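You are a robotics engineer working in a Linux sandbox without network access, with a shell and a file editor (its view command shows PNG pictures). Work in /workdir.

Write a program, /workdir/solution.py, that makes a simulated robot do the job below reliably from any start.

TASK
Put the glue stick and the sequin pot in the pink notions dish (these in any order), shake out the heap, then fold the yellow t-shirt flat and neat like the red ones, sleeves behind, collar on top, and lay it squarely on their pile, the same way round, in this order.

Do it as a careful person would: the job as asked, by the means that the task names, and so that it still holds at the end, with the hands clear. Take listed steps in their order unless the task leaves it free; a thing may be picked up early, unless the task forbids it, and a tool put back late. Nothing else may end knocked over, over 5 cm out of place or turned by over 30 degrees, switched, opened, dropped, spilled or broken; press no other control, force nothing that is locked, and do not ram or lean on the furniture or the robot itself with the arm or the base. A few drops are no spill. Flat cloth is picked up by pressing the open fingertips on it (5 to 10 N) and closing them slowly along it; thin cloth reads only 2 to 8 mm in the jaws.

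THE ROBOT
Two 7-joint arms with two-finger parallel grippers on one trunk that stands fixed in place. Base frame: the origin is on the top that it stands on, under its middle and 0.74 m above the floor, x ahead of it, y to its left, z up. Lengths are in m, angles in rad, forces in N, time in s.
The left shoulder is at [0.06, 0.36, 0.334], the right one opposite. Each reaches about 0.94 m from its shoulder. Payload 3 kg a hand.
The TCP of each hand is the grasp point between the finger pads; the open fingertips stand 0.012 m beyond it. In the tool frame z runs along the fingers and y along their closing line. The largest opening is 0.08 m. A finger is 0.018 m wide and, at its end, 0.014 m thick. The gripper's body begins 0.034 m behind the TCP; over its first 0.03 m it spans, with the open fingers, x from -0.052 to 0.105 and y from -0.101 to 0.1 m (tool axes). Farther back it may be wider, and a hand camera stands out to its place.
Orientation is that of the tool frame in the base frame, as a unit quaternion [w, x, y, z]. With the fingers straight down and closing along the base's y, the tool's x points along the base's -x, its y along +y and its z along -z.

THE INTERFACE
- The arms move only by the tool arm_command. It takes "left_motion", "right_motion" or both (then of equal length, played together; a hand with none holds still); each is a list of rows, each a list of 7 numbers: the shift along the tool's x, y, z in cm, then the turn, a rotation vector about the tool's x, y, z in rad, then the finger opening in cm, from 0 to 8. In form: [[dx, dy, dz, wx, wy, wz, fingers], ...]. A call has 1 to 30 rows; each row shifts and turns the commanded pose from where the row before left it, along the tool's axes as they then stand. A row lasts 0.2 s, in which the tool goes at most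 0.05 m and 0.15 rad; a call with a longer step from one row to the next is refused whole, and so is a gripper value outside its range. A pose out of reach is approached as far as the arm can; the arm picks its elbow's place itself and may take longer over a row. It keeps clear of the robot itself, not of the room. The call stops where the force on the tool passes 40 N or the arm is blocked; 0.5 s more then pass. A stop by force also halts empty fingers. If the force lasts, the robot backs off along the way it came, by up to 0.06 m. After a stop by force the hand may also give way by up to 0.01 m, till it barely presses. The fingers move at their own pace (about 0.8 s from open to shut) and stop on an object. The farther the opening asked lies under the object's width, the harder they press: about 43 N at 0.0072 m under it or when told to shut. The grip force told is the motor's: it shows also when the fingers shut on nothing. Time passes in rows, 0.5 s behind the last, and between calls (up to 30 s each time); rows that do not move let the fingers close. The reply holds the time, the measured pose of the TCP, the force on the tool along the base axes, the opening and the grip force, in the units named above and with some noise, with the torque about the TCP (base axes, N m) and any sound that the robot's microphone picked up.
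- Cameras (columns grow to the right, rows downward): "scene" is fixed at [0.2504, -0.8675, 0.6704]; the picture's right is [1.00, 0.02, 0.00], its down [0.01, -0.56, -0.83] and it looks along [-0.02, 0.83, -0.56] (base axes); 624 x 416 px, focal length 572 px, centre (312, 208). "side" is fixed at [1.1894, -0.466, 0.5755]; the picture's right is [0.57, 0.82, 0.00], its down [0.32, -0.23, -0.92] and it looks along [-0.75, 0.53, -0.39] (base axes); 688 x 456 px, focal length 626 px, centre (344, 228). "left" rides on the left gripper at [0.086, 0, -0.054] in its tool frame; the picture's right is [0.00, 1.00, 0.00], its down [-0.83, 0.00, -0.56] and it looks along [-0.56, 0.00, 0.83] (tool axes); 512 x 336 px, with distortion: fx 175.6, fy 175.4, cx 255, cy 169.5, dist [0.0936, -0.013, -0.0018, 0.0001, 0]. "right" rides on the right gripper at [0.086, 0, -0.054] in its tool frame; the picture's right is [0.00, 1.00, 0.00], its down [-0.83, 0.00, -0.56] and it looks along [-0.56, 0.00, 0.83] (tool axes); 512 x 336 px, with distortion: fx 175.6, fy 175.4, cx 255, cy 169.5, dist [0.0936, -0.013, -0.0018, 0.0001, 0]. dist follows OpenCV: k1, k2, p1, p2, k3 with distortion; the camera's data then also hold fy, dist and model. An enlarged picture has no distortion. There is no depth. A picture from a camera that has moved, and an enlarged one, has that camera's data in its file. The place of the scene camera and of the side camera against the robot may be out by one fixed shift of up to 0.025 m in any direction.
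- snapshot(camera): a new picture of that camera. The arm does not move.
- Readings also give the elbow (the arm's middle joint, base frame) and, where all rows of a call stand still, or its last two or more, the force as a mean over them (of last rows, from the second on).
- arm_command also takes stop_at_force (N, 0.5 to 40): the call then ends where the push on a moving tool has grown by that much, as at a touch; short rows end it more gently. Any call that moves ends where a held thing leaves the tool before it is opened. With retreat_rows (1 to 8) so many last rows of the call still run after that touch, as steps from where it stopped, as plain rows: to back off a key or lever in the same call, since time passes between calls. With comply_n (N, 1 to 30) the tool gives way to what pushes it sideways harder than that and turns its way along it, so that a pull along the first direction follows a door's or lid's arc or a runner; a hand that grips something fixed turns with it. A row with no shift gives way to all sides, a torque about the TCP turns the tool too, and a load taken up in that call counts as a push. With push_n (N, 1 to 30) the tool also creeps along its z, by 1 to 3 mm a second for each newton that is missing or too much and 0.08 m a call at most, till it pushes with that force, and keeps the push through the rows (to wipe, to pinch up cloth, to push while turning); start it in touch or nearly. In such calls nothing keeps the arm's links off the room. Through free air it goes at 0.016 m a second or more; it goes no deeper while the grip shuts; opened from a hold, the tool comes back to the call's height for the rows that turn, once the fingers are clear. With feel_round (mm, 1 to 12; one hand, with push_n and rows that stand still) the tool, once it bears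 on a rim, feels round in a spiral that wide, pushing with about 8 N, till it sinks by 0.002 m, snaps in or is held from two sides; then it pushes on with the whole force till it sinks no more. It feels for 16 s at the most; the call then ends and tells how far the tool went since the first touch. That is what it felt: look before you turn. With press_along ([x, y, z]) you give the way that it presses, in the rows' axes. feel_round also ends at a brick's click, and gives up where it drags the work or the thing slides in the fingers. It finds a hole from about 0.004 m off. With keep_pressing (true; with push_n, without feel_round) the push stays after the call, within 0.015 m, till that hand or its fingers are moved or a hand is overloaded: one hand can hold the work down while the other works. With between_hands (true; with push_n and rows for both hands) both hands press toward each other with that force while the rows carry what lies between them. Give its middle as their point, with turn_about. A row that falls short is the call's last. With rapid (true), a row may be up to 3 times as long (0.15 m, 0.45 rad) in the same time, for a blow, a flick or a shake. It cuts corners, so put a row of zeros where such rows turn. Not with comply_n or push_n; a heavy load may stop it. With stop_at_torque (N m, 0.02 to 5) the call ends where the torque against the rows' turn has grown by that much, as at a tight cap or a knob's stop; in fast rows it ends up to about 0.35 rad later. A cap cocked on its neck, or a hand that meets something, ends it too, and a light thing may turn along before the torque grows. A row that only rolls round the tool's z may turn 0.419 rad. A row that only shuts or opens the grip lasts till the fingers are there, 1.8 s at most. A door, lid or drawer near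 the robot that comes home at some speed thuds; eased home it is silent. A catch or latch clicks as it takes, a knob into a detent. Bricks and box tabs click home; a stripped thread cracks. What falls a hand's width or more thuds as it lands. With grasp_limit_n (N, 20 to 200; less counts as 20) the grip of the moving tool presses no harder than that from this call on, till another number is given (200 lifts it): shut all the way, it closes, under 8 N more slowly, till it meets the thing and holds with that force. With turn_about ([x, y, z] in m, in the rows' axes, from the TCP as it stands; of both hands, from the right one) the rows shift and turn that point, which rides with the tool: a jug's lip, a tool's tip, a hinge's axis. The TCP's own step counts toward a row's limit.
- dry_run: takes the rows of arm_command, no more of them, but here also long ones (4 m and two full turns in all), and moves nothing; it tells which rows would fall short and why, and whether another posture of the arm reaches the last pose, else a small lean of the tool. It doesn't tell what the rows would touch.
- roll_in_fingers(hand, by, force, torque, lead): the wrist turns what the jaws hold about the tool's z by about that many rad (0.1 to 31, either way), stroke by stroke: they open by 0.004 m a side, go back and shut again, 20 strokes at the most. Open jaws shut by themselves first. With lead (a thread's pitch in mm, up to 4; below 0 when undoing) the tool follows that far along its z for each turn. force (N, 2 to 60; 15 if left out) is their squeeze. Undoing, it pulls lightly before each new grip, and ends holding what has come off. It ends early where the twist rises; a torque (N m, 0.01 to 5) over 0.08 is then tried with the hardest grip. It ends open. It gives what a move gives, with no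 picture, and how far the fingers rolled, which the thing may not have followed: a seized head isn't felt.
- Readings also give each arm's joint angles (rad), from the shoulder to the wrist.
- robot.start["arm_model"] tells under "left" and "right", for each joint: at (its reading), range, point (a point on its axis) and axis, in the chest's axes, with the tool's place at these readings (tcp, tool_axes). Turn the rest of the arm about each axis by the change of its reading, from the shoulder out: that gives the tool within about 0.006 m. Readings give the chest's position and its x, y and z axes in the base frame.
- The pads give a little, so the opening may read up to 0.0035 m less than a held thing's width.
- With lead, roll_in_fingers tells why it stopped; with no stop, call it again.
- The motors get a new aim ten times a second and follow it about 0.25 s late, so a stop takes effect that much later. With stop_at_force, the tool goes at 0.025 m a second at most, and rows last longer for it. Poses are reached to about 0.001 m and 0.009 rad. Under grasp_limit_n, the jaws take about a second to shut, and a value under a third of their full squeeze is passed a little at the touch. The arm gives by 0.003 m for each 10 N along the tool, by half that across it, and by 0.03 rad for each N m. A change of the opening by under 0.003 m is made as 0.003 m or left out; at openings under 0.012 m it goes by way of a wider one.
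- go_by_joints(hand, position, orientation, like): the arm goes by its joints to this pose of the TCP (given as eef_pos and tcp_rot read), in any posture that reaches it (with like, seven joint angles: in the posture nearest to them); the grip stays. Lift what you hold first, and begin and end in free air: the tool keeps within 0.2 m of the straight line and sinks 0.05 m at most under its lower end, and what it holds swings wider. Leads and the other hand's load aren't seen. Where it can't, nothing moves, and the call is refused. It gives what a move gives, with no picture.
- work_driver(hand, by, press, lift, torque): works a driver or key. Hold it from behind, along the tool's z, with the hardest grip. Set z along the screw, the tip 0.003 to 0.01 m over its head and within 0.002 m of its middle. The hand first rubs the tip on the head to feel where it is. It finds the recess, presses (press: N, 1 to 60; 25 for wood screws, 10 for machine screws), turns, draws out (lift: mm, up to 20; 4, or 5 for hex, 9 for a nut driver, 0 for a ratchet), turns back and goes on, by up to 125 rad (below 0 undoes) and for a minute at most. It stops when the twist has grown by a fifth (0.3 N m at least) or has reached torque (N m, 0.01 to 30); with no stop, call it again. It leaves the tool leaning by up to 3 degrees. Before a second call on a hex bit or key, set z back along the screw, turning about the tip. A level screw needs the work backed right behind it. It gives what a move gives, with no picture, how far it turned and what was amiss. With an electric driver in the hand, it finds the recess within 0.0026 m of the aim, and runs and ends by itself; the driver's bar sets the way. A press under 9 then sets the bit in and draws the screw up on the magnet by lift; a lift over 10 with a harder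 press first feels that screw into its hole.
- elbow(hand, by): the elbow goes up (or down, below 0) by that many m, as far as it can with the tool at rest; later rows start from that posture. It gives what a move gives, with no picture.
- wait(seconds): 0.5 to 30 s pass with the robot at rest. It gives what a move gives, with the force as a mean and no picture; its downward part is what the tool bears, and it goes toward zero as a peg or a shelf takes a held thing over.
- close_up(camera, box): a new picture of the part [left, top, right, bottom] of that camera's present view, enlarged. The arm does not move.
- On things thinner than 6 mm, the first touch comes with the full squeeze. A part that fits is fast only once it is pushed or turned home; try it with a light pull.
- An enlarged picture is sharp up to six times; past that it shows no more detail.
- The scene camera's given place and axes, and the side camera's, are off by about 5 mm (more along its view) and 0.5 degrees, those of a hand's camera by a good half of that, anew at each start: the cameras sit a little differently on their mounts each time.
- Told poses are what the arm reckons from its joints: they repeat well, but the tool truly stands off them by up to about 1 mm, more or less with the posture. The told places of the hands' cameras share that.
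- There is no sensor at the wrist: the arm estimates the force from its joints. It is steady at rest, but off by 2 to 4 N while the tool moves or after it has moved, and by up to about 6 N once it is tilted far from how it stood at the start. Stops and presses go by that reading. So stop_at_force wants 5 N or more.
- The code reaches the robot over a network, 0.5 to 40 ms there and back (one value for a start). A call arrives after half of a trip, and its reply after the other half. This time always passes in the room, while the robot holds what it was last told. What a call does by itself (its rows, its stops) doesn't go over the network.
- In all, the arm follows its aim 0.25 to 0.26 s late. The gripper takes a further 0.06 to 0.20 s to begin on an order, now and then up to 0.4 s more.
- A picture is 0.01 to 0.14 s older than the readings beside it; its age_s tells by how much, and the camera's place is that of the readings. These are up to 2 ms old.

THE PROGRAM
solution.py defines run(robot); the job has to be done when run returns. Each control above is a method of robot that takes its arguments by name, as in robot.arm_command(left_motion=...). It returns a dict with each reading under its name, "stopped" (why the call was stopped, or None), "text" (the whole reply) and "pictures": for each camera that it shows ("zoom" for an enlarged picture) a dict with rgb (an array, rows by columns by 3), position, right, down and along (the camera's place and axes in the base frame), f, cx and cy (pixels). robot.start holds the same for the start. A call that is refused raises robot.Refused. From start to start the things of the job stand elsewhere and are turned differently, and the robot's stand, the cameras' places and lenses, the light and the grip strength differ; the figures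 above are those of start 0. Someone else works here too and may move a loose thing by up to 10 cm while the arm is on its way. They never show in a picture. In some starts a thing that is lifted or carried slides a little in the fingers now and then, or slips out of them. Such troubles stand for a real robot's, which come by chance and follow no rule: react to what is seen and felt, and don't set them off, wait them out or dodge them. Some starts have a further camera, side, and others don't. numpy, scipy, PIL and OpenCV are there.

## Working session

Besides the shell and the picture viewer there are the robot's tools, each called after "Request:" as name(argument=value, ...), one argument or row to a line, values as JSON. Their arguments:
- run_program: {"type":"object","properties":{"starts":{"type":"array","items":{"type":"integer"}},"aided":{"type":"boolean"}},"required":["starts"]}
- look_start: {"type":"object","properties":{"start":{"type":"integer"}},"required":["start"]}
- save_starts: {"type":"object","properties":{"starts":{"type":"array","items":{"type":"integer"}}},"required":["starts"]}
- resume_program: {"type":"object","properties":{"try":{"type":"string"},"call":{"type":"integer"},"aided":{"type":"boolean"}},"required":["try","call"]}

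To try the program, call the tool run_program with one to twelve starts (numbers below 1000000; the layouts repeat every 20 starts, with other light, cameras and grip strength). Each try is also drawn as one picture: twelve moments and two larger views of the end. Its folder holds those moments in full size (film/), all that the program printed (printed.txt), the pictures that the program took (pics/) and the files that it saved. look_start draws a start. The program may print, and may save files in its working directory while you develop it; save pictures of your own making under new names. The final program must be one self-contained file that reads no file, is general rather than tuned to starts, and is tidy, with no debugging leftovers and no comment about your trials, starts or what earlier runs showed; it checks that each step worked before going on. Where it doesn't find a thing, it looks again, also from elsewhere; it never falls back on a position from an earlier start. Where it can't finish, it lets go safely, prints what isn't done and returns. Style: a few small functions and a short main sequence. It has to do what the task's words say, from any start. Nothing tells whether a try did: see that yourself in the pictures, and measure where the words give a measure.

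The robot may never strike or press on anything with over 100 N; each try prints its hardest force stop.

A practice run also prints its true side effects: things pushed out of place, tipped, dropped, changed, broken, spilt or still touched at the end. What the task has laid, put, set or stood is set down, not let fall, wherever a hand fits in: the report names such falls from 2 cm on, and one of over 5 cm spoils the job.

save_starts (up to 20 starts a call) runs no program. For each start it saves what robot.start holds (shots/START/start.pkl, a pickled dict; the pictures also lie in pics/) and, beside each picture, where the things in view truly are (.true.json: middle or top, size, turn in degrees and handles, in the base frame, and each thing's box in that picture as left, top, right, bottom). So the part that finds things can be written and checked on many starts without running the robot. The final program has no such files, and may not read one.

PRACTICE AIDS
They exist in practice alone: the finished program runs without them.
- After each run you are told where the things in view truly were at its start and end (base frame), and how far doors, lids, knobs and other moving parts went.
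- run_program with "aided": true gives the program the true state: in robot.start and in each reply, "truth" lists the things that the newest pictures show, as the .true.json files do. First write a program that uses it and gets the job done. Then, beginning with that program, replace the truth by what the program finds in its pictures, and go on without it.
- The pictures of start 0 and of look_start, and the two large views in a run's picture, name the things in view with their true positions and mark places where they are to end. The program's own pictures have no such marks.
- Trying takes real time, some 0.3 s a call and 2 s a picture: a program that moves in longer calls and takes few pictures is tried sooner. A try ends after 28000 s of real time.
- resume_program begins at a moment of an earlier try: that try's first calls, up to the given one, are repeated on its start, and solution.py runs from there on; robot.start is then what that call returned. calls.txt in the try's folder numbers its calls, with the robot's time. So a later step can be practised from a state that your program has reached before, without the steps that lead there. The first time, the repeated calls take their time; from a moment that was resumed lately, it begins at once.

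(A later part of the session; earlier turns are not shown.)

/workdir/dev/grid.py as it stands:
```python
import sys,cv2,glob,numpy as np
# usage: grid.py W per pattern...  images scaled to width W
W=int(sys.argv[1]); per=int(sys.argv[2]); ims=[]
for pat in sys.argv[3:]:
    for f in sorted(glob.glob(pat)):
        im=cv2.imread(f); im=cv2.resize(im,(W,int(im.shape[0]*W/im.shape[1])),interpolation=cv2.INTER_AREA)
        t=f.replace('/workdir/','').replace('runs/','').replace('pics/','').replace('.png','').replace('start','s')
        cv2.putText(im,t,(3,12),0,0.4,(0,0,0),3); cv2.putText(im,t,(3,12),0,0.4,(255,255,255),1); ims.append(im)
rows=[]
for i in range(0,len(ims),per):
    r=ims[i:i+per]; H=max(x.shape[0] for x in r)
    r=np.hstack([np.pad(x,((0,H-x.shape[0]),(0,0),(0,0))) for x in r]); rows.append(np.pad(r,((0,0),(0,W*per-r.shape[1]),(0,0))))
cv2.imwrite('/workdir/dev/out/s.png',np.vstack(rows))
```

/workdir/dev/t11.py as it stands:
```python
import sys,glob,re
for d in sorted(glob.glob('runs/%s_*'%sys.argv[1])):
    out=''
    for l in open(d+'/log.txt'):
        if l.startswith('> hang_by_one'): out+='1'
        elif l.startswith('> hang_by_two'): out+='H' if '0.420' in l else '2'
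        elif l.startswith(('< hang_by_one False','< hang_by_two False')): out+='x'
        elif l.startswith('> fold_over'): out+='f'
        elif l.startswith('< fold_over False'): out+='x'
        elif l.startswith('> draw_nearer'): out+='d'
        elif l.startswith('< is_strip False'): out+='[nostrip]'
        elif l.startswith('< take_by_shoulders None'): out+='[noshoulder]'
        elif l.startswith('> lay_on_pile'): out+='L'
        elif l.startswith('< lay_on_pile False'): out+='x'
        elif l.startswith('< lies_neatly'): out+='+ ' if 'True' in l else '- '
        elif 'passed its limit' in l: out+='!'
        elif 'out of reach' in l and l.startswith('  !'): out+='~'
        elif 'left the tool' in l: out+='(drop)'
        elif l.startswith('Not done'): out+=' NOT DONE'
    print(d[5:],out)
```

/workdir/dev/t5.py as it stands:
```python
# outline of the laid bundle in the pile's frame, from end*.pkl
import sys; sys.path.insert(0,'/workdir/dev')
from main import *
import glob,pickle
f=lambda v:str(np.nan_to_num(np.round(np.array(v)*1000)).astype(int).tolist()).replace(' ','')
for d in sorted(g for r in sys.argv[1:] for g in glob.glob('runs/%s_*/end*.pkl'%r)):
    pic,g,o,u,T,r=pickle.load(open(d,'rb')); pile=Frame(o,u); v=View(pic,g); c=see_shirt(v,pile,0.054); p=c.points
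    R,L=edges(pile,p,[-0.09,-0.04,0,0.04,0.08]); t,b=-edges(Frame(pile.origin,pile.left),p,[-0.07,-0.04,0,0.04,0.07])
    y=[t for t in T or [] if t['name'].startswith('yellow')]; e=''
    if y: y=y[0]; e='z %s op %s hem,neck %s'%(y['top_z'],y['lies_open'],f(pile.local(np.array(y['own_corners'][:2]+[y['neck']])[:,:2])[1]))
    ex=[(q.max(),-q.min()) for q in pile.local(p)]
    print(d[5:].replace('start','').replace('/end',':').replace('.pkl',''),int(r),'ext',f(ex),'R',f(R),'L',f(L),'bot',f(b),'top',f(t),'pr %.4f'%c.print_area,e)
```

```bash
cd /workdir && python dev/t11.py 037; cat dev/last.sh; sh dev/last.sh 037 a; cp dev/out/s.png dev/out/s_a.png; sh dev/last.sh 037 scene; cp dev/out/s.png dev/out/s_scene.png; grep -l "Not done" runs/037_*/log.txt; cat dev/t22.py
```

```text
037_start300 ~~~~12122HffffL+ + 
037_start301 122HffffL+ + 
037_start303 12122HffffL+ - 122212x2x1122HffffL+ + 
037_start304 12122HffffL+ + 
037_start306 122HffffL+ + 
037_start307 (drop)(drop)122Hffff[nostrip]1212H122HffffL+ + 
037_start310 12122HffffL+ + 
037_start312 12x11221212HHffffL+ - 12221212HffffL+ - 122212122212122HffffL+ + 
037_start313 12122HffffL+ + 
037_start316 (drop)12122HffffL+ + 
037_start317 122HffffL- 12122HffffL+ + 
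037_start318 122HffffL+ - 12x12122H~~ffffL+ + 
#!/bin/sh
# last.sh RUN suffix : the last endK picture of each try
for d in runs/$1_*; do ls $d/end*_$2.png 2>/dev/null | sort -V | tail -1; done
runs/037_start300/end2_a.png
runs/037_start301/end2_a.png
runs/037_start303/end4_a.png
runs/037_start304/end2_a.png
runs/037_start306/end2_a.png
runs/037_start307/end2_a.png
runs/037_start310/end2_a.png
runs/037_start312/end6_a.png
runs/037_start313/end2_a.png
runs/037_start316/end2_a.png
runs/037_start317/end3_a.png
runs/037_start318/end4_a.png
runs/037_start300/end2_scene.png
runs/037_start301/end2_scene.png
runs/037_start303/end4_scene.png
runs/037_start304/end2_scene.png
runs/037_start306/end2_scene.png
runs/037_start307/end2_scene.png
runs/037_start310/end2_scene.png
runs/037_start312/end6_scene.png
runs/037_start313/end2_scene.png
runs/037_start316/end2_scene.png
runs/037_start317/end3_scene.png
runs/037_start318/end4_scene.png
import numpy as np
# start: (pile x,y,yaw), middle, own corners, neck
D={283:((.504,-.045,87),(.513,-.056),[[0.444,-0.109,0.049],[0.444,-0.045,0.05],[0.485,0.066,0.028],[0.493,-0.02,0.051],[0.386,-0.048,0.043]]),
286:((.392,.014,90),(.401,.013),[[0.328,-0.026,0.049],[0.336,0.036,0.046],[0.342,-0.01,0.051],[0.392,0.03,0.054],[0.271,-0.004,0.04]]),
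298:((.379,.003,79),(.382,.004),[[0.303,-0.005,0.05],[0.319,0.062,0.055],[0.356,-0.019,0.057],[0.35,0.054,0.062],[0.262,0.022,0.038]]),
297:((.26,-.052,46),(.264,-.059),[[0.187,-0.011,0.051],[0.22,0.032,0.051],[0.284,-0.059,0.055],[0.285,-0.006,0.059],[0.193,0.027,0.043]]),
282:((.343,-.041,41),(.348,-.046),[[0.297,-0.003,0.057],[0.33,0.047,0.048],[0.376,0.043,0.051],[0.313,-0.022,0.051],[0.264,0.038,0.043]]),
285:((.343,-.067,38),(.341,-.081),[[0.282,-0.055,0.05],[0.326,-0.033,0.048],[0.339,0.014,0.043],[0.261,-0.106,0.049],[0.257,0.017,0.032]]),
288:((.319,-.032,45),(.317,-.041),[[0.253,-0.008,0.053],[0.283,0.026,0.05],[0.355,0.06,0.045],[0.237,-0.063,0.049],[0.229,0.04,0.044]]),
289:((.326,-.032,40),(.33,-.035),[[0.25,0.012,0.049],[0.299,0.033,0.052],[0.332,0.026,0.06],[0.326,-0.021,0.05],[0.251,0.05,0.043]]),
291:((.353,-.077,58),(.346,-.075),[[0.278,-0.053,0.051],[0.298,0.0,0.049],[0.325,-0.044,0.052],[0.329,-0.03,0.064],[0.253,-0.012,0.034]]),
294:((.321,-.049,50),(.327,-.051),[[0.259,-0.019,0.049],[0.296,-0.018,0.053],[0.325,0.051,0.042],[0.285,-0.057,0.053],[0.24,0.023,0.043]]),
295:((.322,-.05,47),(.326,-.05),[[0.277,-0.029,0.055],[0.315,0.022,0.051],[0.353,0.039,0.051],[0.241,-0.062,0.06],[0.24,0.035,0.033]]),
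299:((.319,-.056,47),(.314,-.059),[[0.243,-0.035,0.059],[0.276,-0.003,0.048],[0.263,-0.006,0.043],[0.315,-0.007,0.06],[0.239,0.022,0.043]])}
for k,((x,y,t),m,P) in sorted(D.items()):
    t=np.radians(t+90); up=np.array([np.cos(t),np.sin(t)]); le=np.array([-up[1],up[0]]); f=lambda p:[int(round(1000*(np.array(p[:2])-(x,y))@a)) for a in (le,up)]
    print(k,'mid',f(m),*[n+str(f(p)+[int(1000*p[2])]) for n,p in zip('ABCDN',P)])
```

```bash
cd /workdir && python - <<'E'
import re
s=open('dev/t22.py').read()
a=s.index('D={'); b=s.index('for k,')
s=s[:a]+'''D={300:((.252,-.049,44),(.26,-.052),[[0.189,-0.024,0.051],[0.223,0.001,0.055],[0.314,0.041,0.018],[0.248,-0.019,0.053],[0.172,0.029,0.043]]),
301:((.334,-.059,40),(.331,-.073),[[0.226,-0.042,0.045],[0.289,-0.005,0.053],[0.329,-0.02,0.053],[0.356,-0.049,0.058],[0.271,0.009,0.043]]),
304:((.295,0,51),(.299,.004),[[0.234,0.055,0.056],[0.246,0.096,0.047],[0.261,0.02,0.049],[0.291,0.066,0.057],[0.223,0.075,0.043]]),
307:((.346,-.065,57),(.35,-.066),[[0.291,-0.032,0.051],[0.316,-0.009,0.048],[0.317,-0.04,0.054],[0.291,-0.063,0.051],[0.246,-0.001,0.035]]),
310:((.313,-.1,53),(.316,-.099),[[0.252,-0.092,0.055],[0.287,-0.053,0.05],[0.246,-0.06,0.042],[0.299,-0.04,0.063],[0.222,-0.023,0.029]]),
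312:((.348,-.056,48),(.351,-.054),[[0.299,-0.029,0.053],[0.342,-0.002,0.05],[0.308,0.027,0.043],[0.264,-0.06,0.052],[0.263,0.029,0.031]]),
313:((.339,-.031,47),(.34,-.03),[[0.281,0.004,0.05],[0.314,0.053,0.055],[0.356,0.044,0.057],[0.288,-0.011,0.056],[0.258,0.054,0.043]]),
316:((.333,-.074,48),(.341,-.076),[[0.257,-0.032,0.044],[0.318,-0.003,0.049],[0.293,-0.037,0.047],[0.309,-0.062,0.051],[0.248,-0.002,0.043]]),
303:((.505,-.045,87),(.516,-.049),[[0.43,-0.105,0.048],[0.443,-0.008,0.045],[0.477,-0.039,0.046],[0.494,-0.023,0.059],[0.393,-0.043,0.043]]),
306:((.393,.013,90),(.39,0),[[0.324,-0.07,0.046],[0.338,0.018,0.049],[0.344,-0.017,0.051],[0.354,0.038,0.061],[0.273,0.014,0.025]]),
317:((.262,-.054,45),(.266,-.05),[[0.215,-0.018,0.051],[0.248,0.028,0.054],[0.226,-0.031,0.056],[0.256,0.014,0.062],[0.18,0.033,0.037]]),
318:((.379,.003,79),(.387,0),[[0.305,-0.012,0.05],[0.322,0.019,0.055],[0.367,0.086,0.054],[0.341,0.036,0.063],[0.277,0.033,0.043]])}
'''+s[b:]
open('dev/t22b.py','w').write(s)
E
python dev/t22b.py; python dev/grid.py 400 4 $(sh dev/last.sh 037 a); cp dev/out/s.png dev/out/s_a.png; python dev/grid.py 400 4 $(sh dev/last.sh 037 scene); cp dev/out/s.png dev/out/s_scene.png; python dev/t23.py 037
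```

```text
300 mid [-4, -8] A[28, 62, 51] B[-14, 56, 55] C[-107, 22, 18] D[-18, 24, 53] N[3, 112, 43]
301 mid [11, -9] A[72, 82, 45] B[0, 70, 53] C[-21, 33, 53] D[-23, -6, 58] N[5, 93, 43]
303 mid [3, -11] A[64, 72, 48] B[-34, 64, 45] C[-5, 28, 46] D[-21, 12, 59] N[4, 112, 43]
304 mid [-6, -1] A[-4, 82, 56] B[-44, 98, 47] C[6, 39, 49] D[-49, 45, 57] N[-13, 103, 43]
306 mid [13, 3] A[83, 69, 46] B[-5, 55, 49] C[30, 49, 51] D[-25, 39, 61] N[-1, 120, 25]
307 mid [-1, -4] A[2, 64, 51] B[-31, 56, 48] C[-5, 38, 54] D[28, 47, 51] N[1, 119, 35]
310 mid [-3, -2] A[30, 54, 55] B[-22, 49, 50] C[8, 78, 42] D[-39, 47, 63] N[-7, 119, 29]
312 mid [-3, -1] A[13, 54, 53] B[-36, 41, 50] C[-35, 85, 43] D[59, 60, 52] N[-6, 120, 31]
313 mid [-1, 0] A[14, 66, 50] B[-44, 76, 55] C[-66, 39, 57] D[20, 51, 56] N[-7, 117, 43]
316 mid [-4, -7] A[20, 85, 44] B[-43, 59, 49] C[-1, 54, 47] D[7, 26, 51] N[3, 111, 43]
317 mid [-6, 0] A[8, 59, 51] B[-48, 68, 54] C[9, 42, 56] D[-44, 52, 62] N[-4, 120, 37]
318 mid [1, -8] A[29, 70, 50] B[-5, 59, 55] C[-79, 28, 54] D[-25, 44, 63] N[-10, 106, 43]
037_300:1 1 ptp [15  2] max-med [11  3] 
037_300:2 1 ptp [10  3] max-med [6 8] 
037_301:1 1 ptp [6 9] max-med [11  4] 
037_301:2 1 ptp [3 8] max-med [9 4] 
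037_303:1 1 ptp [8 6] max-med [ 5 10] 
037_303:2 0 ptp [6 6] max-med [ 8 10] 
037_303:3 1 ptp [5 6] max-med [5 6] 
037_303:4 1 ptp [5 3] max-med [3 2] 
037_304:1 1 ptp [2 2] max-med [2 2] 
037_304:2 1 ptp [2 4] max-med [3 2] 
037_306:1 1 ptp [5 6] max-med [4 1] 
037_306:2 1 ptp [3 8] max-med [3 4] 
037_307:1 1 ptp [11  3] max-med [7 3] 
037_307:2 1 ptp [10  3] max-med [5 2] 
037_310:1 1 ptp [6 5] max-med [5 2] 
037_310:2 1 ptp [5 5] max-med [7 4] 
037_312:1 1 ptp [14  9] max-med [8 2] 
037_312:2 0 ptp [16  7] max-med [9 3] 
037_312:3 1 ptp [9 3] max-med [9 1] 
037_312:4 0 ptp [11  4] max-med [8 7] 
037_312:5 1 ptp [3 5] max-med [10  4] 
037_312:6 1 ptp [5 5] max-med [5 3] 
037_313:1 1 ptp [3 4] max-med [8 3] 
037_313:2 1 ptp [3 6] max-med [6 3] 
037_316:1 1 ptp [8 5] max-med [ 3 11] 
037_316:2 1 ptp [9 6] max-med [3 9] 
037_317:1 0 ptp [30  3] max-med [17  2] 
037_317:2 1 ptp [5 2] max-med [1 2] 
037_317:3 1 ptp [6 2] max-med [5 3] 
037_318:1 1 ptp [11 10] max-med [2 9] 
037_318:2 0 ptp [9 9] max-med [5 5] 
037_318:3 1 ptp [3 2] max-med [7 2] 
037_318:4 1 ptp [5 4] max-med [9 4] 
```

View /workdir/dev/out/s_a.png

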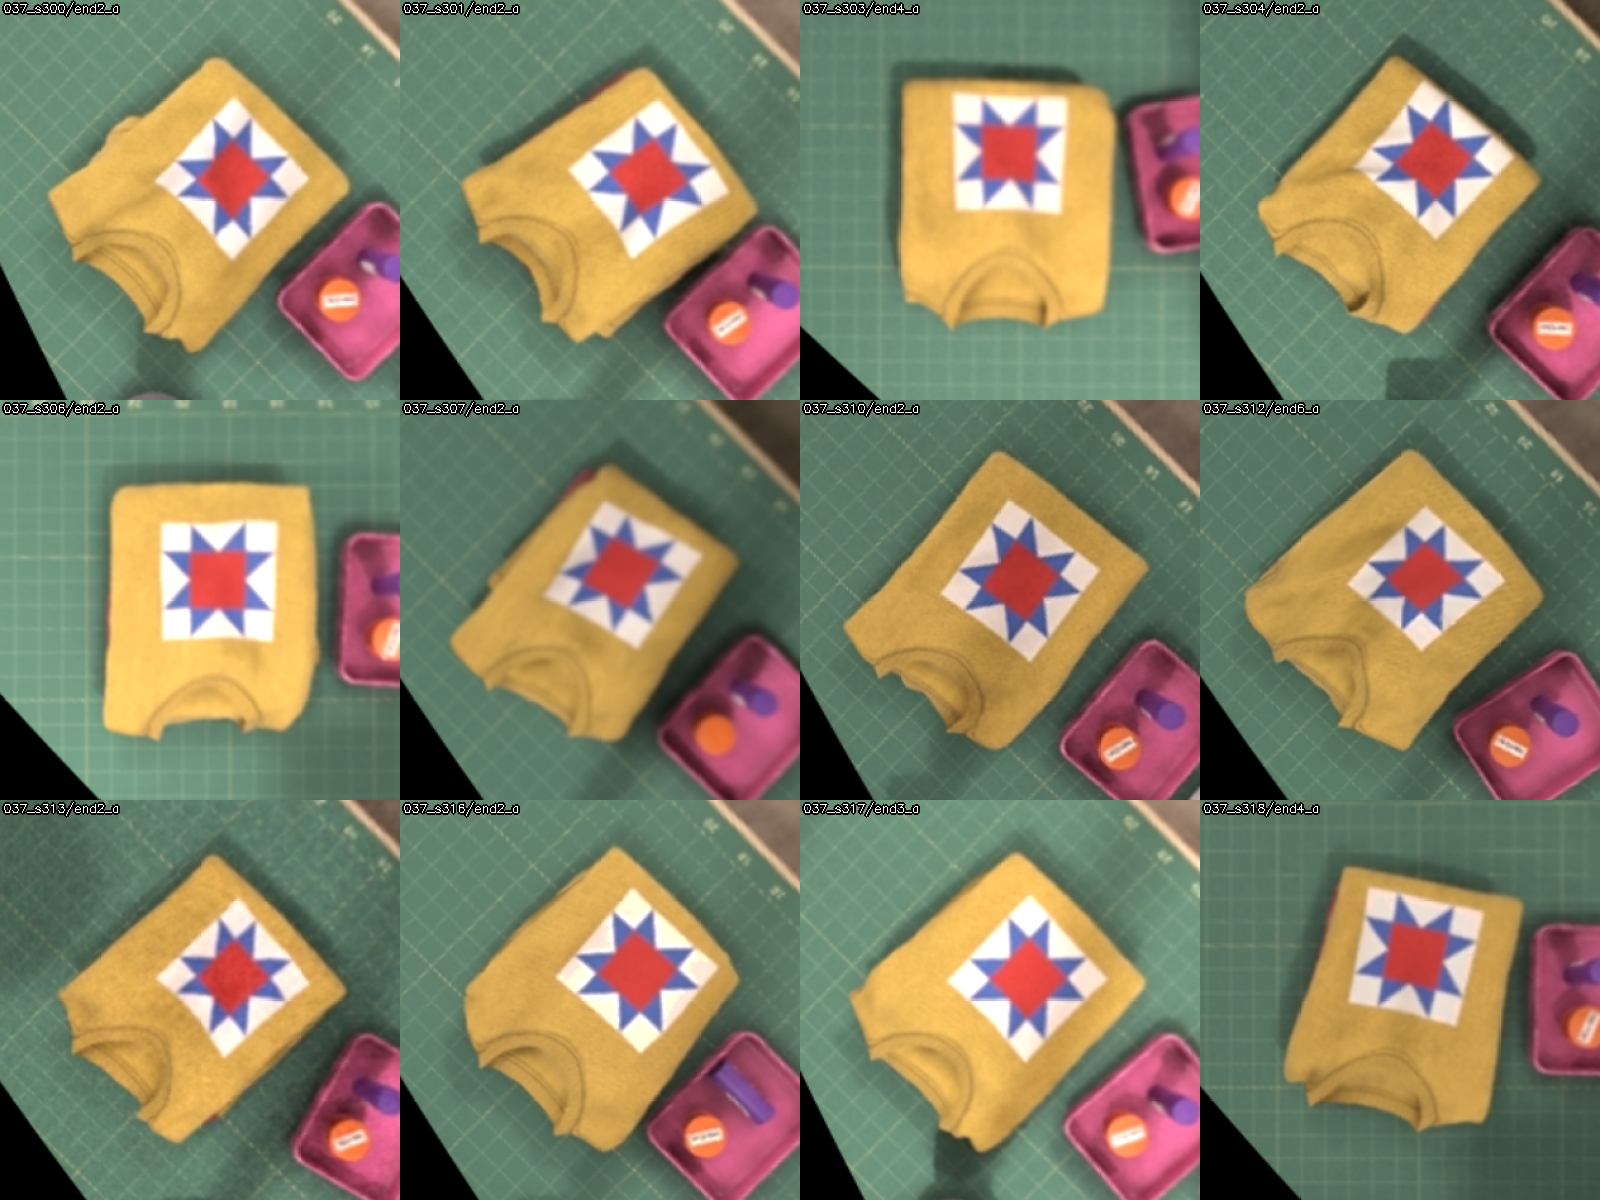

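View /workdir/dev/out/s_scene.png

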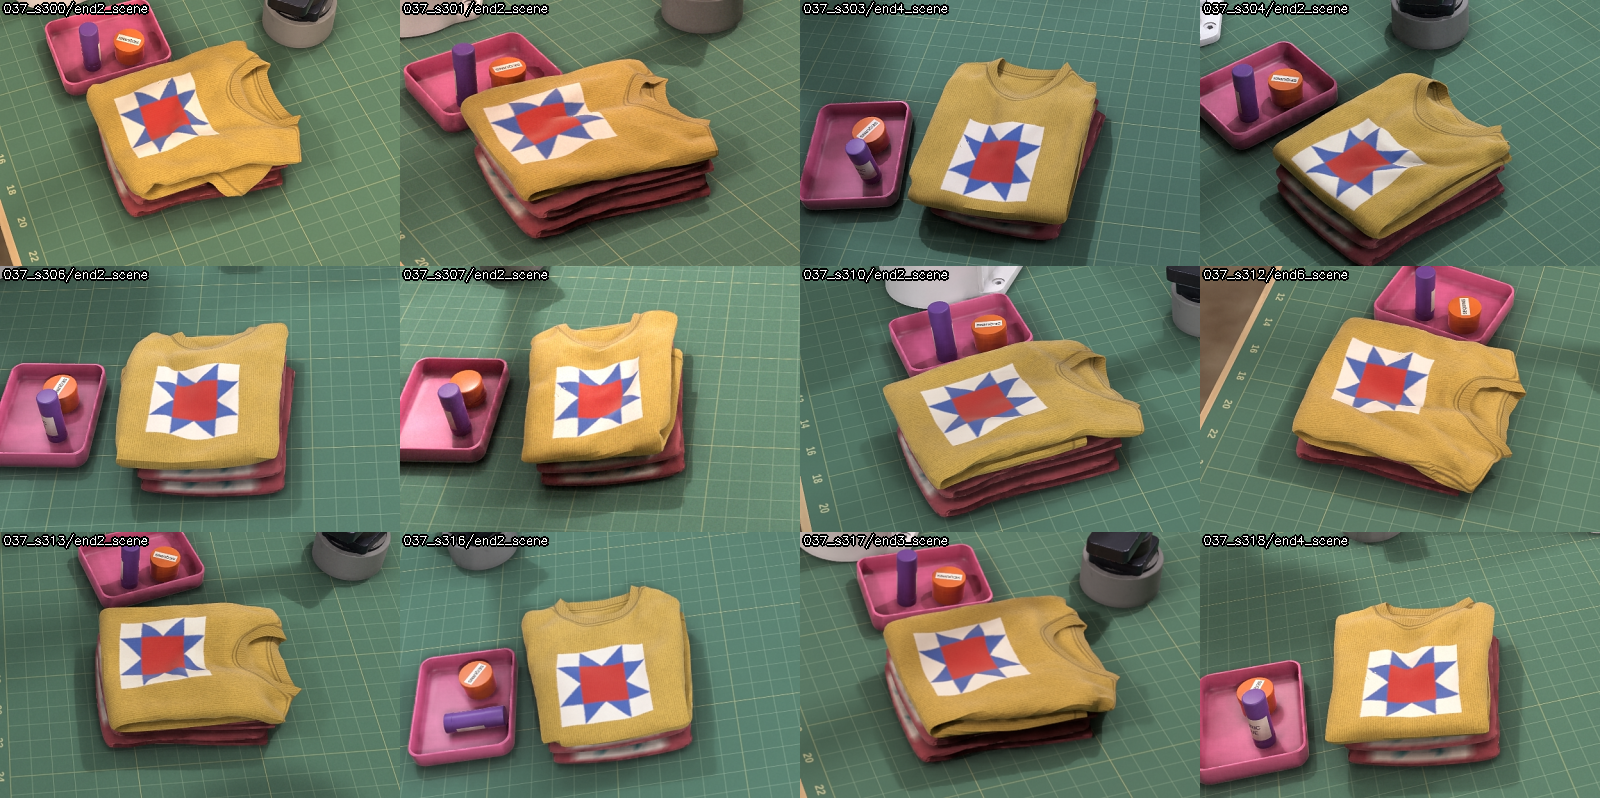

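```bash
cd /workdir && cat dev/t11.py; for s in 300 307 316; do echo == $s; grep -v "^   #" runs/037_start$s/log.txt | head -60 | cut -c1-200; done; python dev/t23.py 035 | grep ":1 "
```

```text
import sys,glob,re
for d in sorted(glob.glob('runs/%s_*'%sys.argv[1])):
    out=''
    for l in open(d+'/log.txt'):
        if l.startswith('> hang_by_one'): out+='1'
        elif l.startswith('> hang_by_two'): out+='H' if '0.420' in l else '2'
        elif l.startswith(('< hang_by_one False','< hang_by_two False')): out+='x'
        elif l.startswith('> fold_over'): out+='f'
        elif l.startswith('< fold_over False'): out+='x'
        elif l.startswith('> draw_nearer'): out+='d'
        elif l.startswith('< is_strip False'): out+='[nostrip]'
        elif l.startswith('< take_by_shoulders None'): out+='[noshoulder]'
        elif l.startswith('> lay_on_pile'): out+='L'
        elif l.startswith('< lay_on_pile False'): out+='x'
        elif l.startswith('< lies_neatly'): out+='+ ' if 'True' in l else '- '
        elif 'passed its limit' in l: out+='!'
        elif 'out of reach' in l and l.startswith('  !'): out+='~'
        elif 'left the tool' in l: out+='(drop)'
        elif l.startswith('Not done'): out+=' NOT DONE'
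    print(d[5:],out)
== 300
< find_mat [[1.016, 0.357], [0.437, 0.932], [0.08, 0.58], [-0.284, -0.171], [-0.273, -0.216], [0.089, -0.566]]
> put_in_dish at #7 ( sequin pot)
< find_from_above F(0.164,-0.215,-45)
< locate ([0.716, 0.313] None)
< take 0.023
  ! #26 left hand out of reach, approached as far as the arm can: row 1 (row 1: the arm would meet the other arm; short by 0.005 m and 0.0 rad)
  ! #29 left hand out of reach, approached as far as the arm can: row 3 (row 3: the arm would meet the other arm; short by 0.022 m and 0.0 rad)
  ! #32 left hand out of reach, approached as far as the arm can: row 1 (row 1: the arm would meet the other arm; short by 0.032 m and 0.0 rad)
  ! #33 left hand out of reach, approached as far as the arm can: row 1 (row 1: the arm would meet the other arm; short by 0.032 m and 0.0 rad)
< locate ([0.159, -0.196] None)
< find_from_above F(0.164,-0.215,-45)
< put_in_dish None
> put_in_dish at #37 ( glue stick)
< find_from_above F(0.164,-0.215,-46)
< locate ([0.456, -0.004] None)
< take 0.052
< locate ([0.199, -0.253] None)
< find_from_above F(0.164,-0.215,-45)
< put_in_dish None
< find_from_above F(0.255,-0.049,134)
< choose_site F(0.330,0.310,-20)
look 1 at #71 print 0.0000
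< find_hem None
> hang_by_one at #71 ( [0.604, 0.252] [-0.62, -0.784])
  pressed l lean 0.00 dz -1.7 F 6
  pinch True [4.5]
< hang_by_one True
look 2 at #85 print 0.0009
< find_hem None
> hang_by_two at #85 ( {[0.603, 0.533] [0.481, 0.123]} 0.330 4)
  pressed l lean 0.00 dz -2.5 F 1 r lean 0.00 dz -2.4 F 4
  pinch True [4.5, 3.7]
  ! #90 stopped in row 2 (left hand): the force on the tool changed by as much as was asked; the commanded pose now lies on the row's line, as far along as the tool got
< hang_by_two True
look 3 at #102 print 0.0000
look 4 at #104 print 0.0000
< find_hem None
> hang_by_one at #104 ( [0.564, 0.283] [-0.967, 0.253])
  pressed l lean 0.00 dz -2.1 F 1
  pinch True [3.0]
< hang_by_one True
look 5 at #116 print 0.0000
< find_hem None
> hang_by_two at #116 ( {[0.618, 0.508] [0.389, 0.106]} 0.330 4)
  pressed l lean 0.00 dz -2.8 F 3 r lean 0.00 dz -2.2 F 4
  pinch True [3.2, 4.5]
  ! #122 stopped in row 2 (right hand): the force on the tool changed by as much as was asked; the commanded pose now lies on the row's line, as far along as the tool got
< hang_by_two True
look 6 at #135 print 0.0000
look 7 at #137 print 0.0000
< find_hem None
> hang_by_two at #137 ( {[0.646, 0.376] [0.303, 0.132]} 0.330 4)
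  pressed l lean 0.00 dz -2.3 F 2 r lean 0.00 dz -3.0 F 0
  pinch True [4.5, 5.0]
  ! #143 stopped in row 2 (right hand): the force on the tool changed by as much as was asked; the commanded pose now lies on the row's line, as far along as the tool got
< hang_by_two True
look 8 at #156 print 0.0007
< find_hem F(0.650,0.236,158)
> hang_by_two at #156 ( {[0.702, 0.37] [0.578, 0.111]} 0.420 3)
  pressed l lean 0.00 dz -2.8 F 2 r lean 0.00 dz -2.6 F 2
== 307
< find_mat [[1.075, 0.354], [0.505, 0.92], [0.054, 0.475], [-0.259, -0.145], [0.162, -0.558]]
> put_in_dish at #8 ( sequin pot)
< find_from_above F(0.222,-0.211,-43)
< locate ([0.803, 0.307] None)
< take 0.023
  ! #24 stopped in row 1 (left hand): the held thing left the tool; the commanded pose is now the measured one
< locate ([0.748, 0.338] None)
< take 0.023
  ! #41 heard: thud
  ! #41 stopped in row 4 (left hand): the held thing left the tool; the commanded pose is now the measured one
< locate ([0.701, 0.319] None)
< take 0.023
< locate ([0.216, -0.186] None)
< find_from_above F(0.222,-0.210,-43)
< put_in_dish None
> put_in_dish at #73 ( glue stick)
< find_from_above F(0.222,-0.211,-44)
< locate ([0.528, 0.004] None)
< take 0.052
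< locate ([0.26, -0.23] None)
< find_from_above F(0.222,-0.210,-43)
< put_in_dish None
< find_from_above F(0.349,-0.066,146)
< choose_site F(0.375,0.305,-25)
look 1 at #105 print 0.0000
< find_hem None
> hang_by_one at #105 ( [0.672, 0.251] [-0.596, -0.803])
  pressed l lean 0.00 dz -2.2 F 8
  pinch True [4.6]
< hang_by_one True
look 2 at #119 print 0.0003
< find_hem None
> hang_by_two at #119 ( {[0.662, 0.49] [0.565, 0.104]} 0.330 4)
  pressed l lean 0.00 dz -1.4 F 10 r lean 0.00 dz -1.6 F 6
  pinch True [7.5, 3.8]
  ! #127 stopped in row 2 (left hand): the force on the tool changed by as much as was asked; the commanded pose now lies on the row's line, as far along as the tool got
< hang_by_two True
look 3 at #140 print 0.0000
look 4 at #142 print 0.0000
< find_hem None
> hang_by_two at #142 ( {[0.512, 0.549] [0.622, 0.163]} 0.330 4)
  pressed l lean 0.00 dz -2.8 F 2 r lean 0.00 dz -2.4 F 3
  pinch True [4.9, 4.1]
  ! #148 stopped in row 2 (right hand): the force on the tool changed by as much as was asked; the commanded pose now lies on the row's line, as far along as the tool got
< hang_by_two True
look 5 at #161 print 0.0000
< find_hem F(0.680,0.244,161)
> hang_by_two at #161 ( {[0.711, 0.378] [0.639, 0.114]} 0.420 3)
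  pressed l lean 0.00 dz -2.6 F 3 r lean 0.00 dz -2.4 F 3
  pinch True [2.9, 2.3]
< hang_by_two True
look 6 at #179 print 0.0000
< find_hem F(0.373,0.309,-22)
< lies_flat True
> fold_over at #179 ( [0.341, 0.162] [0.378, 0.255] [0.373, 0.928] 0.045)
  pressed l lean 0.00 dz -2.5 F 3
  pinch True [2.6]
< fold_over True
look 7 at #190 print 0.0000
> fold_over at #190 ( [0.547, -0.001] [0.683, 0.233] [0.373, 0.928] 0.070)
== 316
< find_mat [[1.09, 0.357], [0.508, 0.933], [0.053, 0.482], [-0.264, -0.149], [0.155, -0.567]]
> put_in_dish at #8 ( sequin pot)
< find_from_above F(0.210,-0.209,-45)
< locate ([0.812, 0.336] None)
< take 0.023
< locate ([0.2, -0.187] None)
< find_from_above F(0.211,-0.208,-45)
< put_in_dish None
> put_in_dish at #36 ( glue stick)
< find_from_above F(0.211,-0.208,-45)
< locate ([0.547, 0.001] None)
< take 0.052
  ! #51 heard: thud
  ! #51 stopped in row 4 (left hand): the held thing left the tool; the commanded pose is now the measured one
< locate ([0.697, 0.54] [-0.771, 0.636])
< take 0.016
< locate ([0.235, -0.211] [0.707, 0.707])
< find_from_above F(0.211,-0.209,-45)
< put_in_dish None
< find_from_above F(0.332,-0.073,136)
< choose_site F(0.340,0.325,-23)
look 1 at #85 print 0.0000
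< find_hem None
> hang_by_one at #85 ( [0.671, 0.255] [-0.325, -0.946])
  pressed l lean 0.00 dz -0.4 F 6
  pinch True [4.4]
< hang_by_one True
look 2 at #99 print 0.0000
< find_hem None
> hang_by_two at #99 ( {[0.63, 0.507] [0.481, 0.154]} 0.330 4)
  pressed l lean 0.00 dz 0.9 F 7 r lean 0.00 dz -2.1 F 3
  pinch True [7.6, 3.2]
  ! #105 stopped in row 2 (left hand): the force on the tool changed by as much as was asked; the commanded pose now lies on the row's line, as far along as the tool got
< hang_by_two True
look 3 at #118 print 0.0052
< find_hem None
> hang_by_one at #118 ( [0.315, 0.175] [0.656, 0.755])
  pressed l lean 0.00 dz -3.1 F 2
  pinch True [3.9]
< hang_by_one True
look 4 at #130 print 0.0000
< find_hem None
> hang_by_two at #130 ( {[0.635, 0.529] [0.41, 0.155]} 0.330 4)
  pressed l lean 0.00 dz -2.2 F 6 r lean 0.00 dz -2.2 F 3
  pinch True [3.9, 3.9]
  ! #137 stopped in row 2 (left hand): the force on the tool changed by as much as was asked; the commanded pose now lies on the row's line, as far along as the tool got
< hang_by_two True
look 5 at #149 print 0.0000
look 6 at #151 print 0.0000
< find_hem None
> hang_by_two at #151 ( {[0.682, 0.37] [0.298, 0.156]} 0.330 4)
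  pressed l lean 0.00 dz -2.3 F 3 r lean 0.00 dz -2.8 F 1
  pinch True [3.5, 3.9]
  ! #157 stopped in row 2 (right hand): the force on the tool changed by as much as was asked; the commanded pose now lies on the row's line, as far along as the tool got
< hang_by_two True
look 7 at #170 print 0.0001
look 8 at #172 print 0.0001
< find_hem F(0.671,0.257,156)
> hang_by_two at #172 ( {[0.725, 0.386] [0.6, 0.137]} 0.420 3)
  pressed l lean 0.00 dz -2.5 F 4 r lean 0.00 dz -2.3 F 2
```

```bash
cd /workdir && cat dev/t23.py; python dev/t23.py 035 2>&1 | tail -40; python dev/t23.py 037 >/dev/null; ls dev/out | head -30
```

```text
import sys; sys.path.insert(0,'/workdir/dev')
from main import *
import glob,pickle
ims=[]
H=np.arange(-0.085,0.09,0.005)
for d in sorted(g for r in sys.argv[1:] for g in glob.glob('runs/%s_*/end*.pkl'%r)):
    pic,g,o,u,T,r=pickle.load(open(d,'rb')); pile=Frame(o,u); v=View(pic,g); c=see_shirt(v,pile,0.054); p=c.points
    k=int(d[-5]); 
    if d[5:8] in('034','035') and k%2: continue
    E=np.abs(edges(pile,p,H)); out=[]
    for e in E:
        if np.isnan(e).any(): out+=[99,99]; continue
        res=e-np.polyval(np.polyfit(H,e,1),H); out+=[np.ptp(res)*1000,(e.max()-np.median(e))*1000]
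    y=[t for t in T or [] if t['name'].startswith('yellow')]; s=''
    if y: s=str(np.round(1000*pile.local(np.array(y[0]['own_corners'][2:])[:,:2])[0]).astype(int))
    name=d[5:].replace('start','').replace('/end',':').replace('.pkl','')
    print(name,int(r),'ptp',np.round(out[0::2]).astype(int),'max-med',np.round(out[1::2]).astype(int),s)
    L,U=np.meshgrid(np.arange(0.14,-0.14,-0.0016),np.arange(-0.15,0.15,0.0016)); q=pile.origin+L[...,None]*pile.left*-1+U[...,None]*pile.up
    rc=((q-v.foot)/v.cell(0.054)+360).astype(np.float32); im=np.ascontiguousarray(np.clip(cv2.remap(v.rgb,rc[...,1],rc[...,0],1)*255,0,255).astype(np.uint8)[:,:,::-1])
    cv2.putText(im,'%s %d'%(name[2:],r),(2,10),0,0.38,(255,255,255),1); cv2.putText(im,'%d %d'%tuple(out[0::2]),(2,183),0,0.4,(255,255,255),1); ims.append(im)
while len(ims)%9: ims.append(ims[0]*0)
cv2.imwrite('dev/out/s.png',np.vstack([np.hstack(ims[i:i+9]) for i in range(0,len(ims),9)]))
035_282:2 0 ptp [8 4] max-med [11  5] 
035_282:4 1 ptp [4 4] max-med [2 9] 
035_283:2 1 ptp [22  3] max-med [12  4] 
035_285:2 0 ptp [35  4] max-med [17  2] 
035_285:4 1 ptp [4 9] max-med [9 7] 
035_286:2 1 ptp [6 5] max-med [5 2] 
035_288:2 1 ptp [5 3] max-med [8 2] 
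035_289:2 1 ptp [5 4] max-med [6 1] 
035_291:2 1 ptp [3 4] max-med [6 3] 
035_294:2 1 ptp [7 2] max-med [13  2] 
035_295:2 1 ptp [7 6] max-med [2 4] 
035_297:2 1 ptp [10  9] max-med [3 3] 
035_298:2 1 ptp [17  4] max-med [5 5] 
035_299:2 0 ptp [ 3 19] max-med [11  7] 
035_299:4 1 ptp [4 6] max-med [8 2] 
left0.png
left1.png
o.png
right0.png
right1.png
s.png
s2.png
s_a.png
s_scene.png
scene0.png
scene1.png
side0.png
side1.png
t17.txt
```

View /workdir/dev/out/s.png

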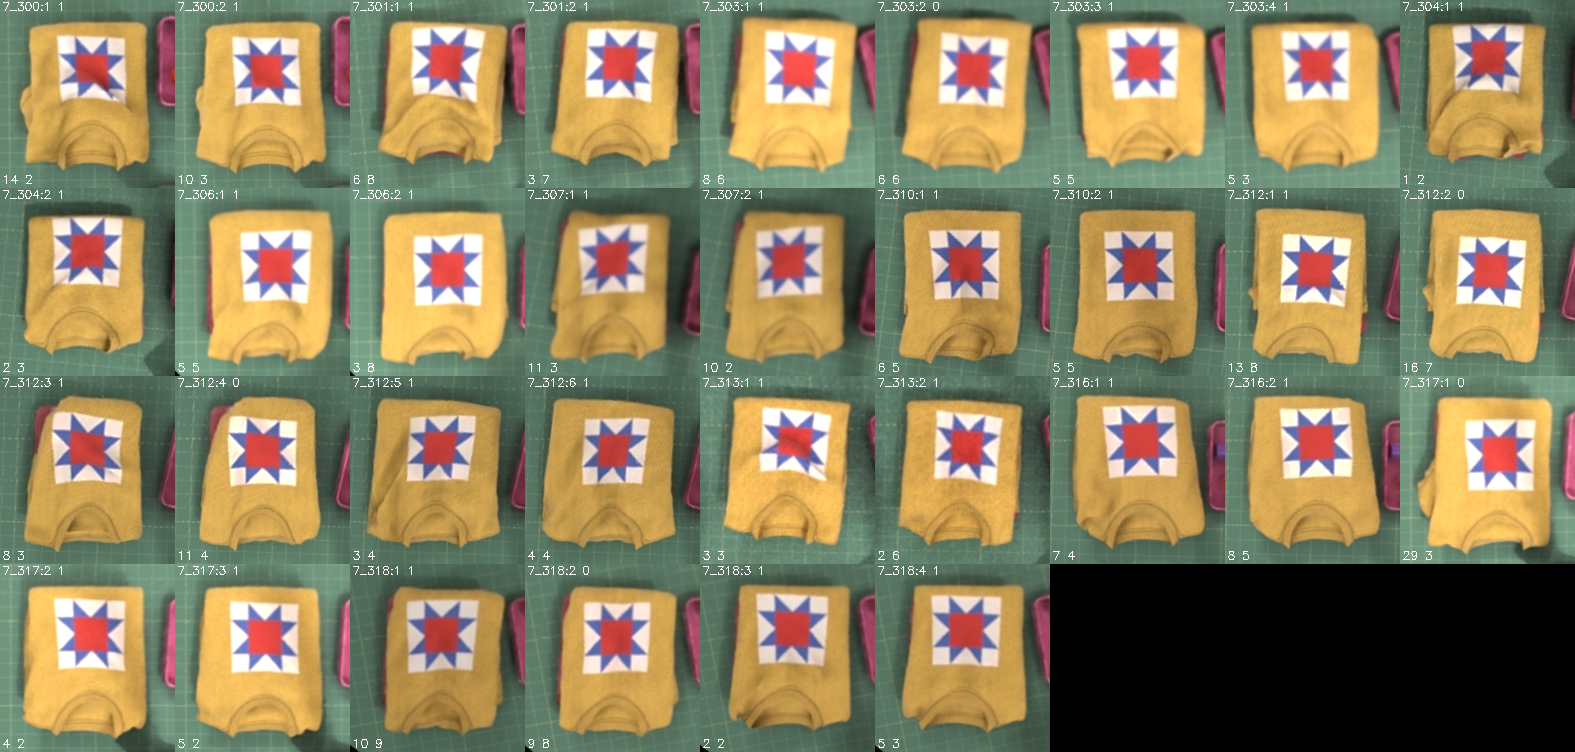

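```bash
cd /workdir && python dev/t5.py 037; for s in 303 312 318 307; do echo == $s; grep -n "lies_neatly\|is_strip\|lies_flat\|draw_out\|heard\|passed" runs/037_start$s/log.txt | cut -c1-160; done
```

```text
037_300:1 1 ext [[97,106],[118,114]] R [-93,-90,-103,-99,-96] L [92,93,94,95,97] bot [-107,-111,-113,-113,-113] top [107,117,108,117,111] pr 0.0060 
037_300:2 1 ext [[100,105],[122,114]] R [-89,-92,-103,-99,-103] L [90,90,92,97,98] bot [-108,-111,-113,-114,-113] top [113,122,110,116,114] pr 0.0059 
037_301:1 1 ext [[112,93],[108,114]] R [-77,-82,-81,-85,-93] L [111,111,108,101,97] bot [-111,-114,2,9,-107] top [98,108,92,105,105] pr 0.0000 
037_301:2 1 ext [[110,97],[113,118]] R [-75,-83,-88,-91,-97] L [105,110,106,101,100] bot [-111,-115,-117,-115,-112] top [100,109,94,107,105] pr 0.0063 
037_303:1 1 ext [[112,92],[120,122]] R [-72,-76,-87,-90,-91] L [109,102,100,98,92] bot [-119,-121,-118,-120,-118] top [104,117,113,116,111] pr 0.0064 
037_303:2 0 ext [[113,95],[121,123]] R [-71,-80,-87,-91,-94] L [110,102,99,99,95] bot [-116,-120,-121,-122,-119] top [105,116,112,117,110] pr 0.0061 
037_303:3 1 ext [[111,97],[112,115]] R [-95,-90,-89,-88,-83] L [110,105,105,106,102] bot [-112,-113,-115,8,-112] top [98,112,101,105,93] pr 0.0000 
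037_303:4 1 ext [[105,98],[119,116]] R [-97,-96,-94,-95,-88] L [102,103,104,104,101] bot [-111,-113,-116,-114,-113] top [100,119,109,113,107] pr 0.0061 
037_304:1 1 ext [[91,96],[105,112]] R [-94,-94,-94,-96,-96] L [90,86,87,86,86] bot [-112,-6,-5,-3,-111] top [99,99,98,95,92] pr 0.0000 
037_304:2 1 ext [[89,100],[111,105]] R [-94,-95,-97,-99,-99] L [89,86,87,87,87] bot [-105,4,4,8,-104] top [106,105,101,108,98] pr 0.0000 
037_306:1 1 ext [[110,85],[127,114]] R [-84,-82,-80,-79,-82] L [106,109,109,108,104] bot [-107,-111,-113,-112,-112] top [122,127,115,126,120] pr 0.0059 
037_306:2 1 ext [[110,90],[129,112]] R [-84,-83,-86,-87,-88] L [102,106,108,110,102] bot [-106,-108,-111,-112,-111] top [126,129,109,120,119] pr 0.0056 
037_307:1 1 ext [[90,98],[124,112]] R [-74,-84,-91,-96,-90] L [90,87,87,86,84] bot [-106,-112,-107,-109,-107] top [120,123,111,120,107] pr 0.0063 
037_307:2 1 ext [[90,97],[125,113]] R [-71,-86,-92,-97,-94] L [89,89,88,90,89] bot [-105,-112,-111,-110,-108] top [121,125,113,118,109] pr 0.0061 
037_310:1 1 ext [[93,100],[126,114]] R [-93,-91,-91,-92,-96] L [91,91,91,93,88] bot [-111,-114,-113,-113,-112] top [122,116,121,116,114] pr 0.0058 
037_310:2 1 ext [[95,102],[125,115]] R [-92,-92,-92,-95,-99] L [90,91,92,94,91] bot [-113,-114,-114,-114,-113] top [122,120,112,125,118] pr 0.0059 
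037_312:1 1 ext [[85,100],[131,115]] R [-90,-92,-94,-94,-92] L [83,84,84,85,76] bot [-115,-114,-113,-111,-107] top [118,111,111,127,128] pr 0.0056 
037_312:2 0 ext [[89,102],[127,116]] R [-89,-92,-97,-95,-90] L [84,87,86,89,82] bot [-113,-113,-116,-112,-108] top [118,110,109,123,125] pr 0.0055 
037_312:3 1 ext [[85,99],[125,115]] R [-17,-77,-89,-95,-99] L [85,82,83,83,84] bot [-79,-112,-114,-112,-108] top [120,116,111,113,111] pr 0.0000 
037_312:4 0 ext [[91,100],[124,115]] R [-62,-82,-91,-97,-98] L [82,84,84,87,90] bot [-80,-110,-115,-114,-108] top [119,123,110,114,111] pr 0.0054 
037_312:5 1 ext [[99,111],[120,112]] R [-95,-98,-101,-106,-109] L [99,96,95,94,96] bot [-112,-111,-110,-108,-102] top [113,115,110,119,109] pr 0.0053 
037_312:6 1 ext [[98,111],[122,112]] R [-95,-101,-106,-108,-111] L [96,95,93,94,96] bot [-112,-111,-110,-107,-101] top [113,114,109,122,112] pr 0.0053 
037_313:1 1 ext [[98,101],[117,115]] R [-85,-89,-93,-95,-101] L [98,94,93,89,85] bot [-115,-115,-114,-112,-109] top [99,108,104,114,117] pr 0.0056 
037_313:2 1 ext [[94,100],[119,112]] R [-89,-91,-94,-99,-100] L [94,93,90,88,81] bot [-111,-111,-111,-110,-106] top [104,113,110,119,115] pr 0.0057 
037_316:1 1 ext [[106,103],[122,117]] R [-96,-100,-103,-102,-96] L [82,88,95,103,106] bot [-117,-116,-115,-113,-108] top [108,122,110,112,108] pr 0.0058 
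037_316:2 1 ext [[106,103],[121,118]] R [-94,-100,-103,-101,-99] L [82,89,97,103,106] bot [-117,-116,-118,-114,-108] top [109,121,109,112,109] pr 0.0056 
037_317:1 0 ext [[100,110],[130,114]] R [-79,-84,-97,-109,-93] L [100,98,98,98,98] bot [-113,-114,-114,-112,-112] top [118,129,114,112,121] pr 0.0060 
037_317:2 1 ext [[92,101],[125,113]] R [-94,-100,-101,-100,-101] L [87,88,90,91,92] bot [-112,-113,-113,-112,-111] top [111,116,115,125,114] pr 0.0060 
037_317:3 1 ext [[93,106],[123,114]] R [-93,-100,-101,-106,-102] L [87,89,90,93,93] bot [-111,-114,-114,-111,-109] top [114,119,113,123,117] pr 0.0061 
037_318:1 1 ext [[109,84],[120,112]] R [-70,-81,-82,-82,-83] L [108,100,98,101,93] bot [-102,-112,-108,-108,-107] top [116,113,108,120,110] pr 0.0066 
037_318:2 0 ext [[103,86],[122,113]] R [-68,-80,-80,-84,-84] L [102,98,97,100,96] bot [-103,-113,-112,-110,-106] top [115,113,114,121,112] pr 0.0057 
037_318:3 1 ext [[100,93],[112,115]] R [-77,-80,-86,-90,-93] L [97,97,97,99,100] bot [-115,-115,-115,-114,-113] top [102,109,103,111,104] pr 0.0063 
037_318:4 1 ext [[101,96],[114,116]] R [-78,-82,-86,-94,-95] L [96,95,97,99,100] bot [-113,-115,-116,-115,-114] top [108,105,103,114,104] pr 0.0061 
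== 303
187:< lies_flat True
245:< is_strip True
270:< lies_neatly True
312:< lies_neatly False
565:< lies_flat True
566:> draw_out_sleeve at #474 ( pts 1)
577:< draw_out_sleeve None
582:< lies_flat True
641:< is_strip True
665:< lies_neatly True
714:< lies_neatly True
== 312
283:< lies_flat True
284:> draw_out_sleeve at #244 ( pts -1)
294:< draw_out_sleeve None
299:< lies_flat False
319:< lies_flat True
380:< is_strip True
405:< lies_neatly True
449:< lies_neatly False
651:< lies_flat True
710:< is_strip True
736:< lies_neatly True
775:< lies_neatly False
1126:< lies_flat True
1183:< is_strip True
1207:< lies_neatly True
1250:< lies_neatly True
== 318
153:< lies_flat True
211:< is_strip True
237:< lies_neatly True
280:< lies_neatly False
464:< lies_flat True
523:< is_strip True
549:< lies_neatly True
591:< lies_neatly True
== 307
37:  ! #41 heard: thud
186:< lies_flat True
244:< is_strip False
439:< lies_flat True
440:> draw_out_sleeve at #382 ( pts -1)
450:< draw_out_sleeve None
456:< lies_flat True
517:< is_strip True
542:< lies_neatly True
583:< lies_neatly True
```

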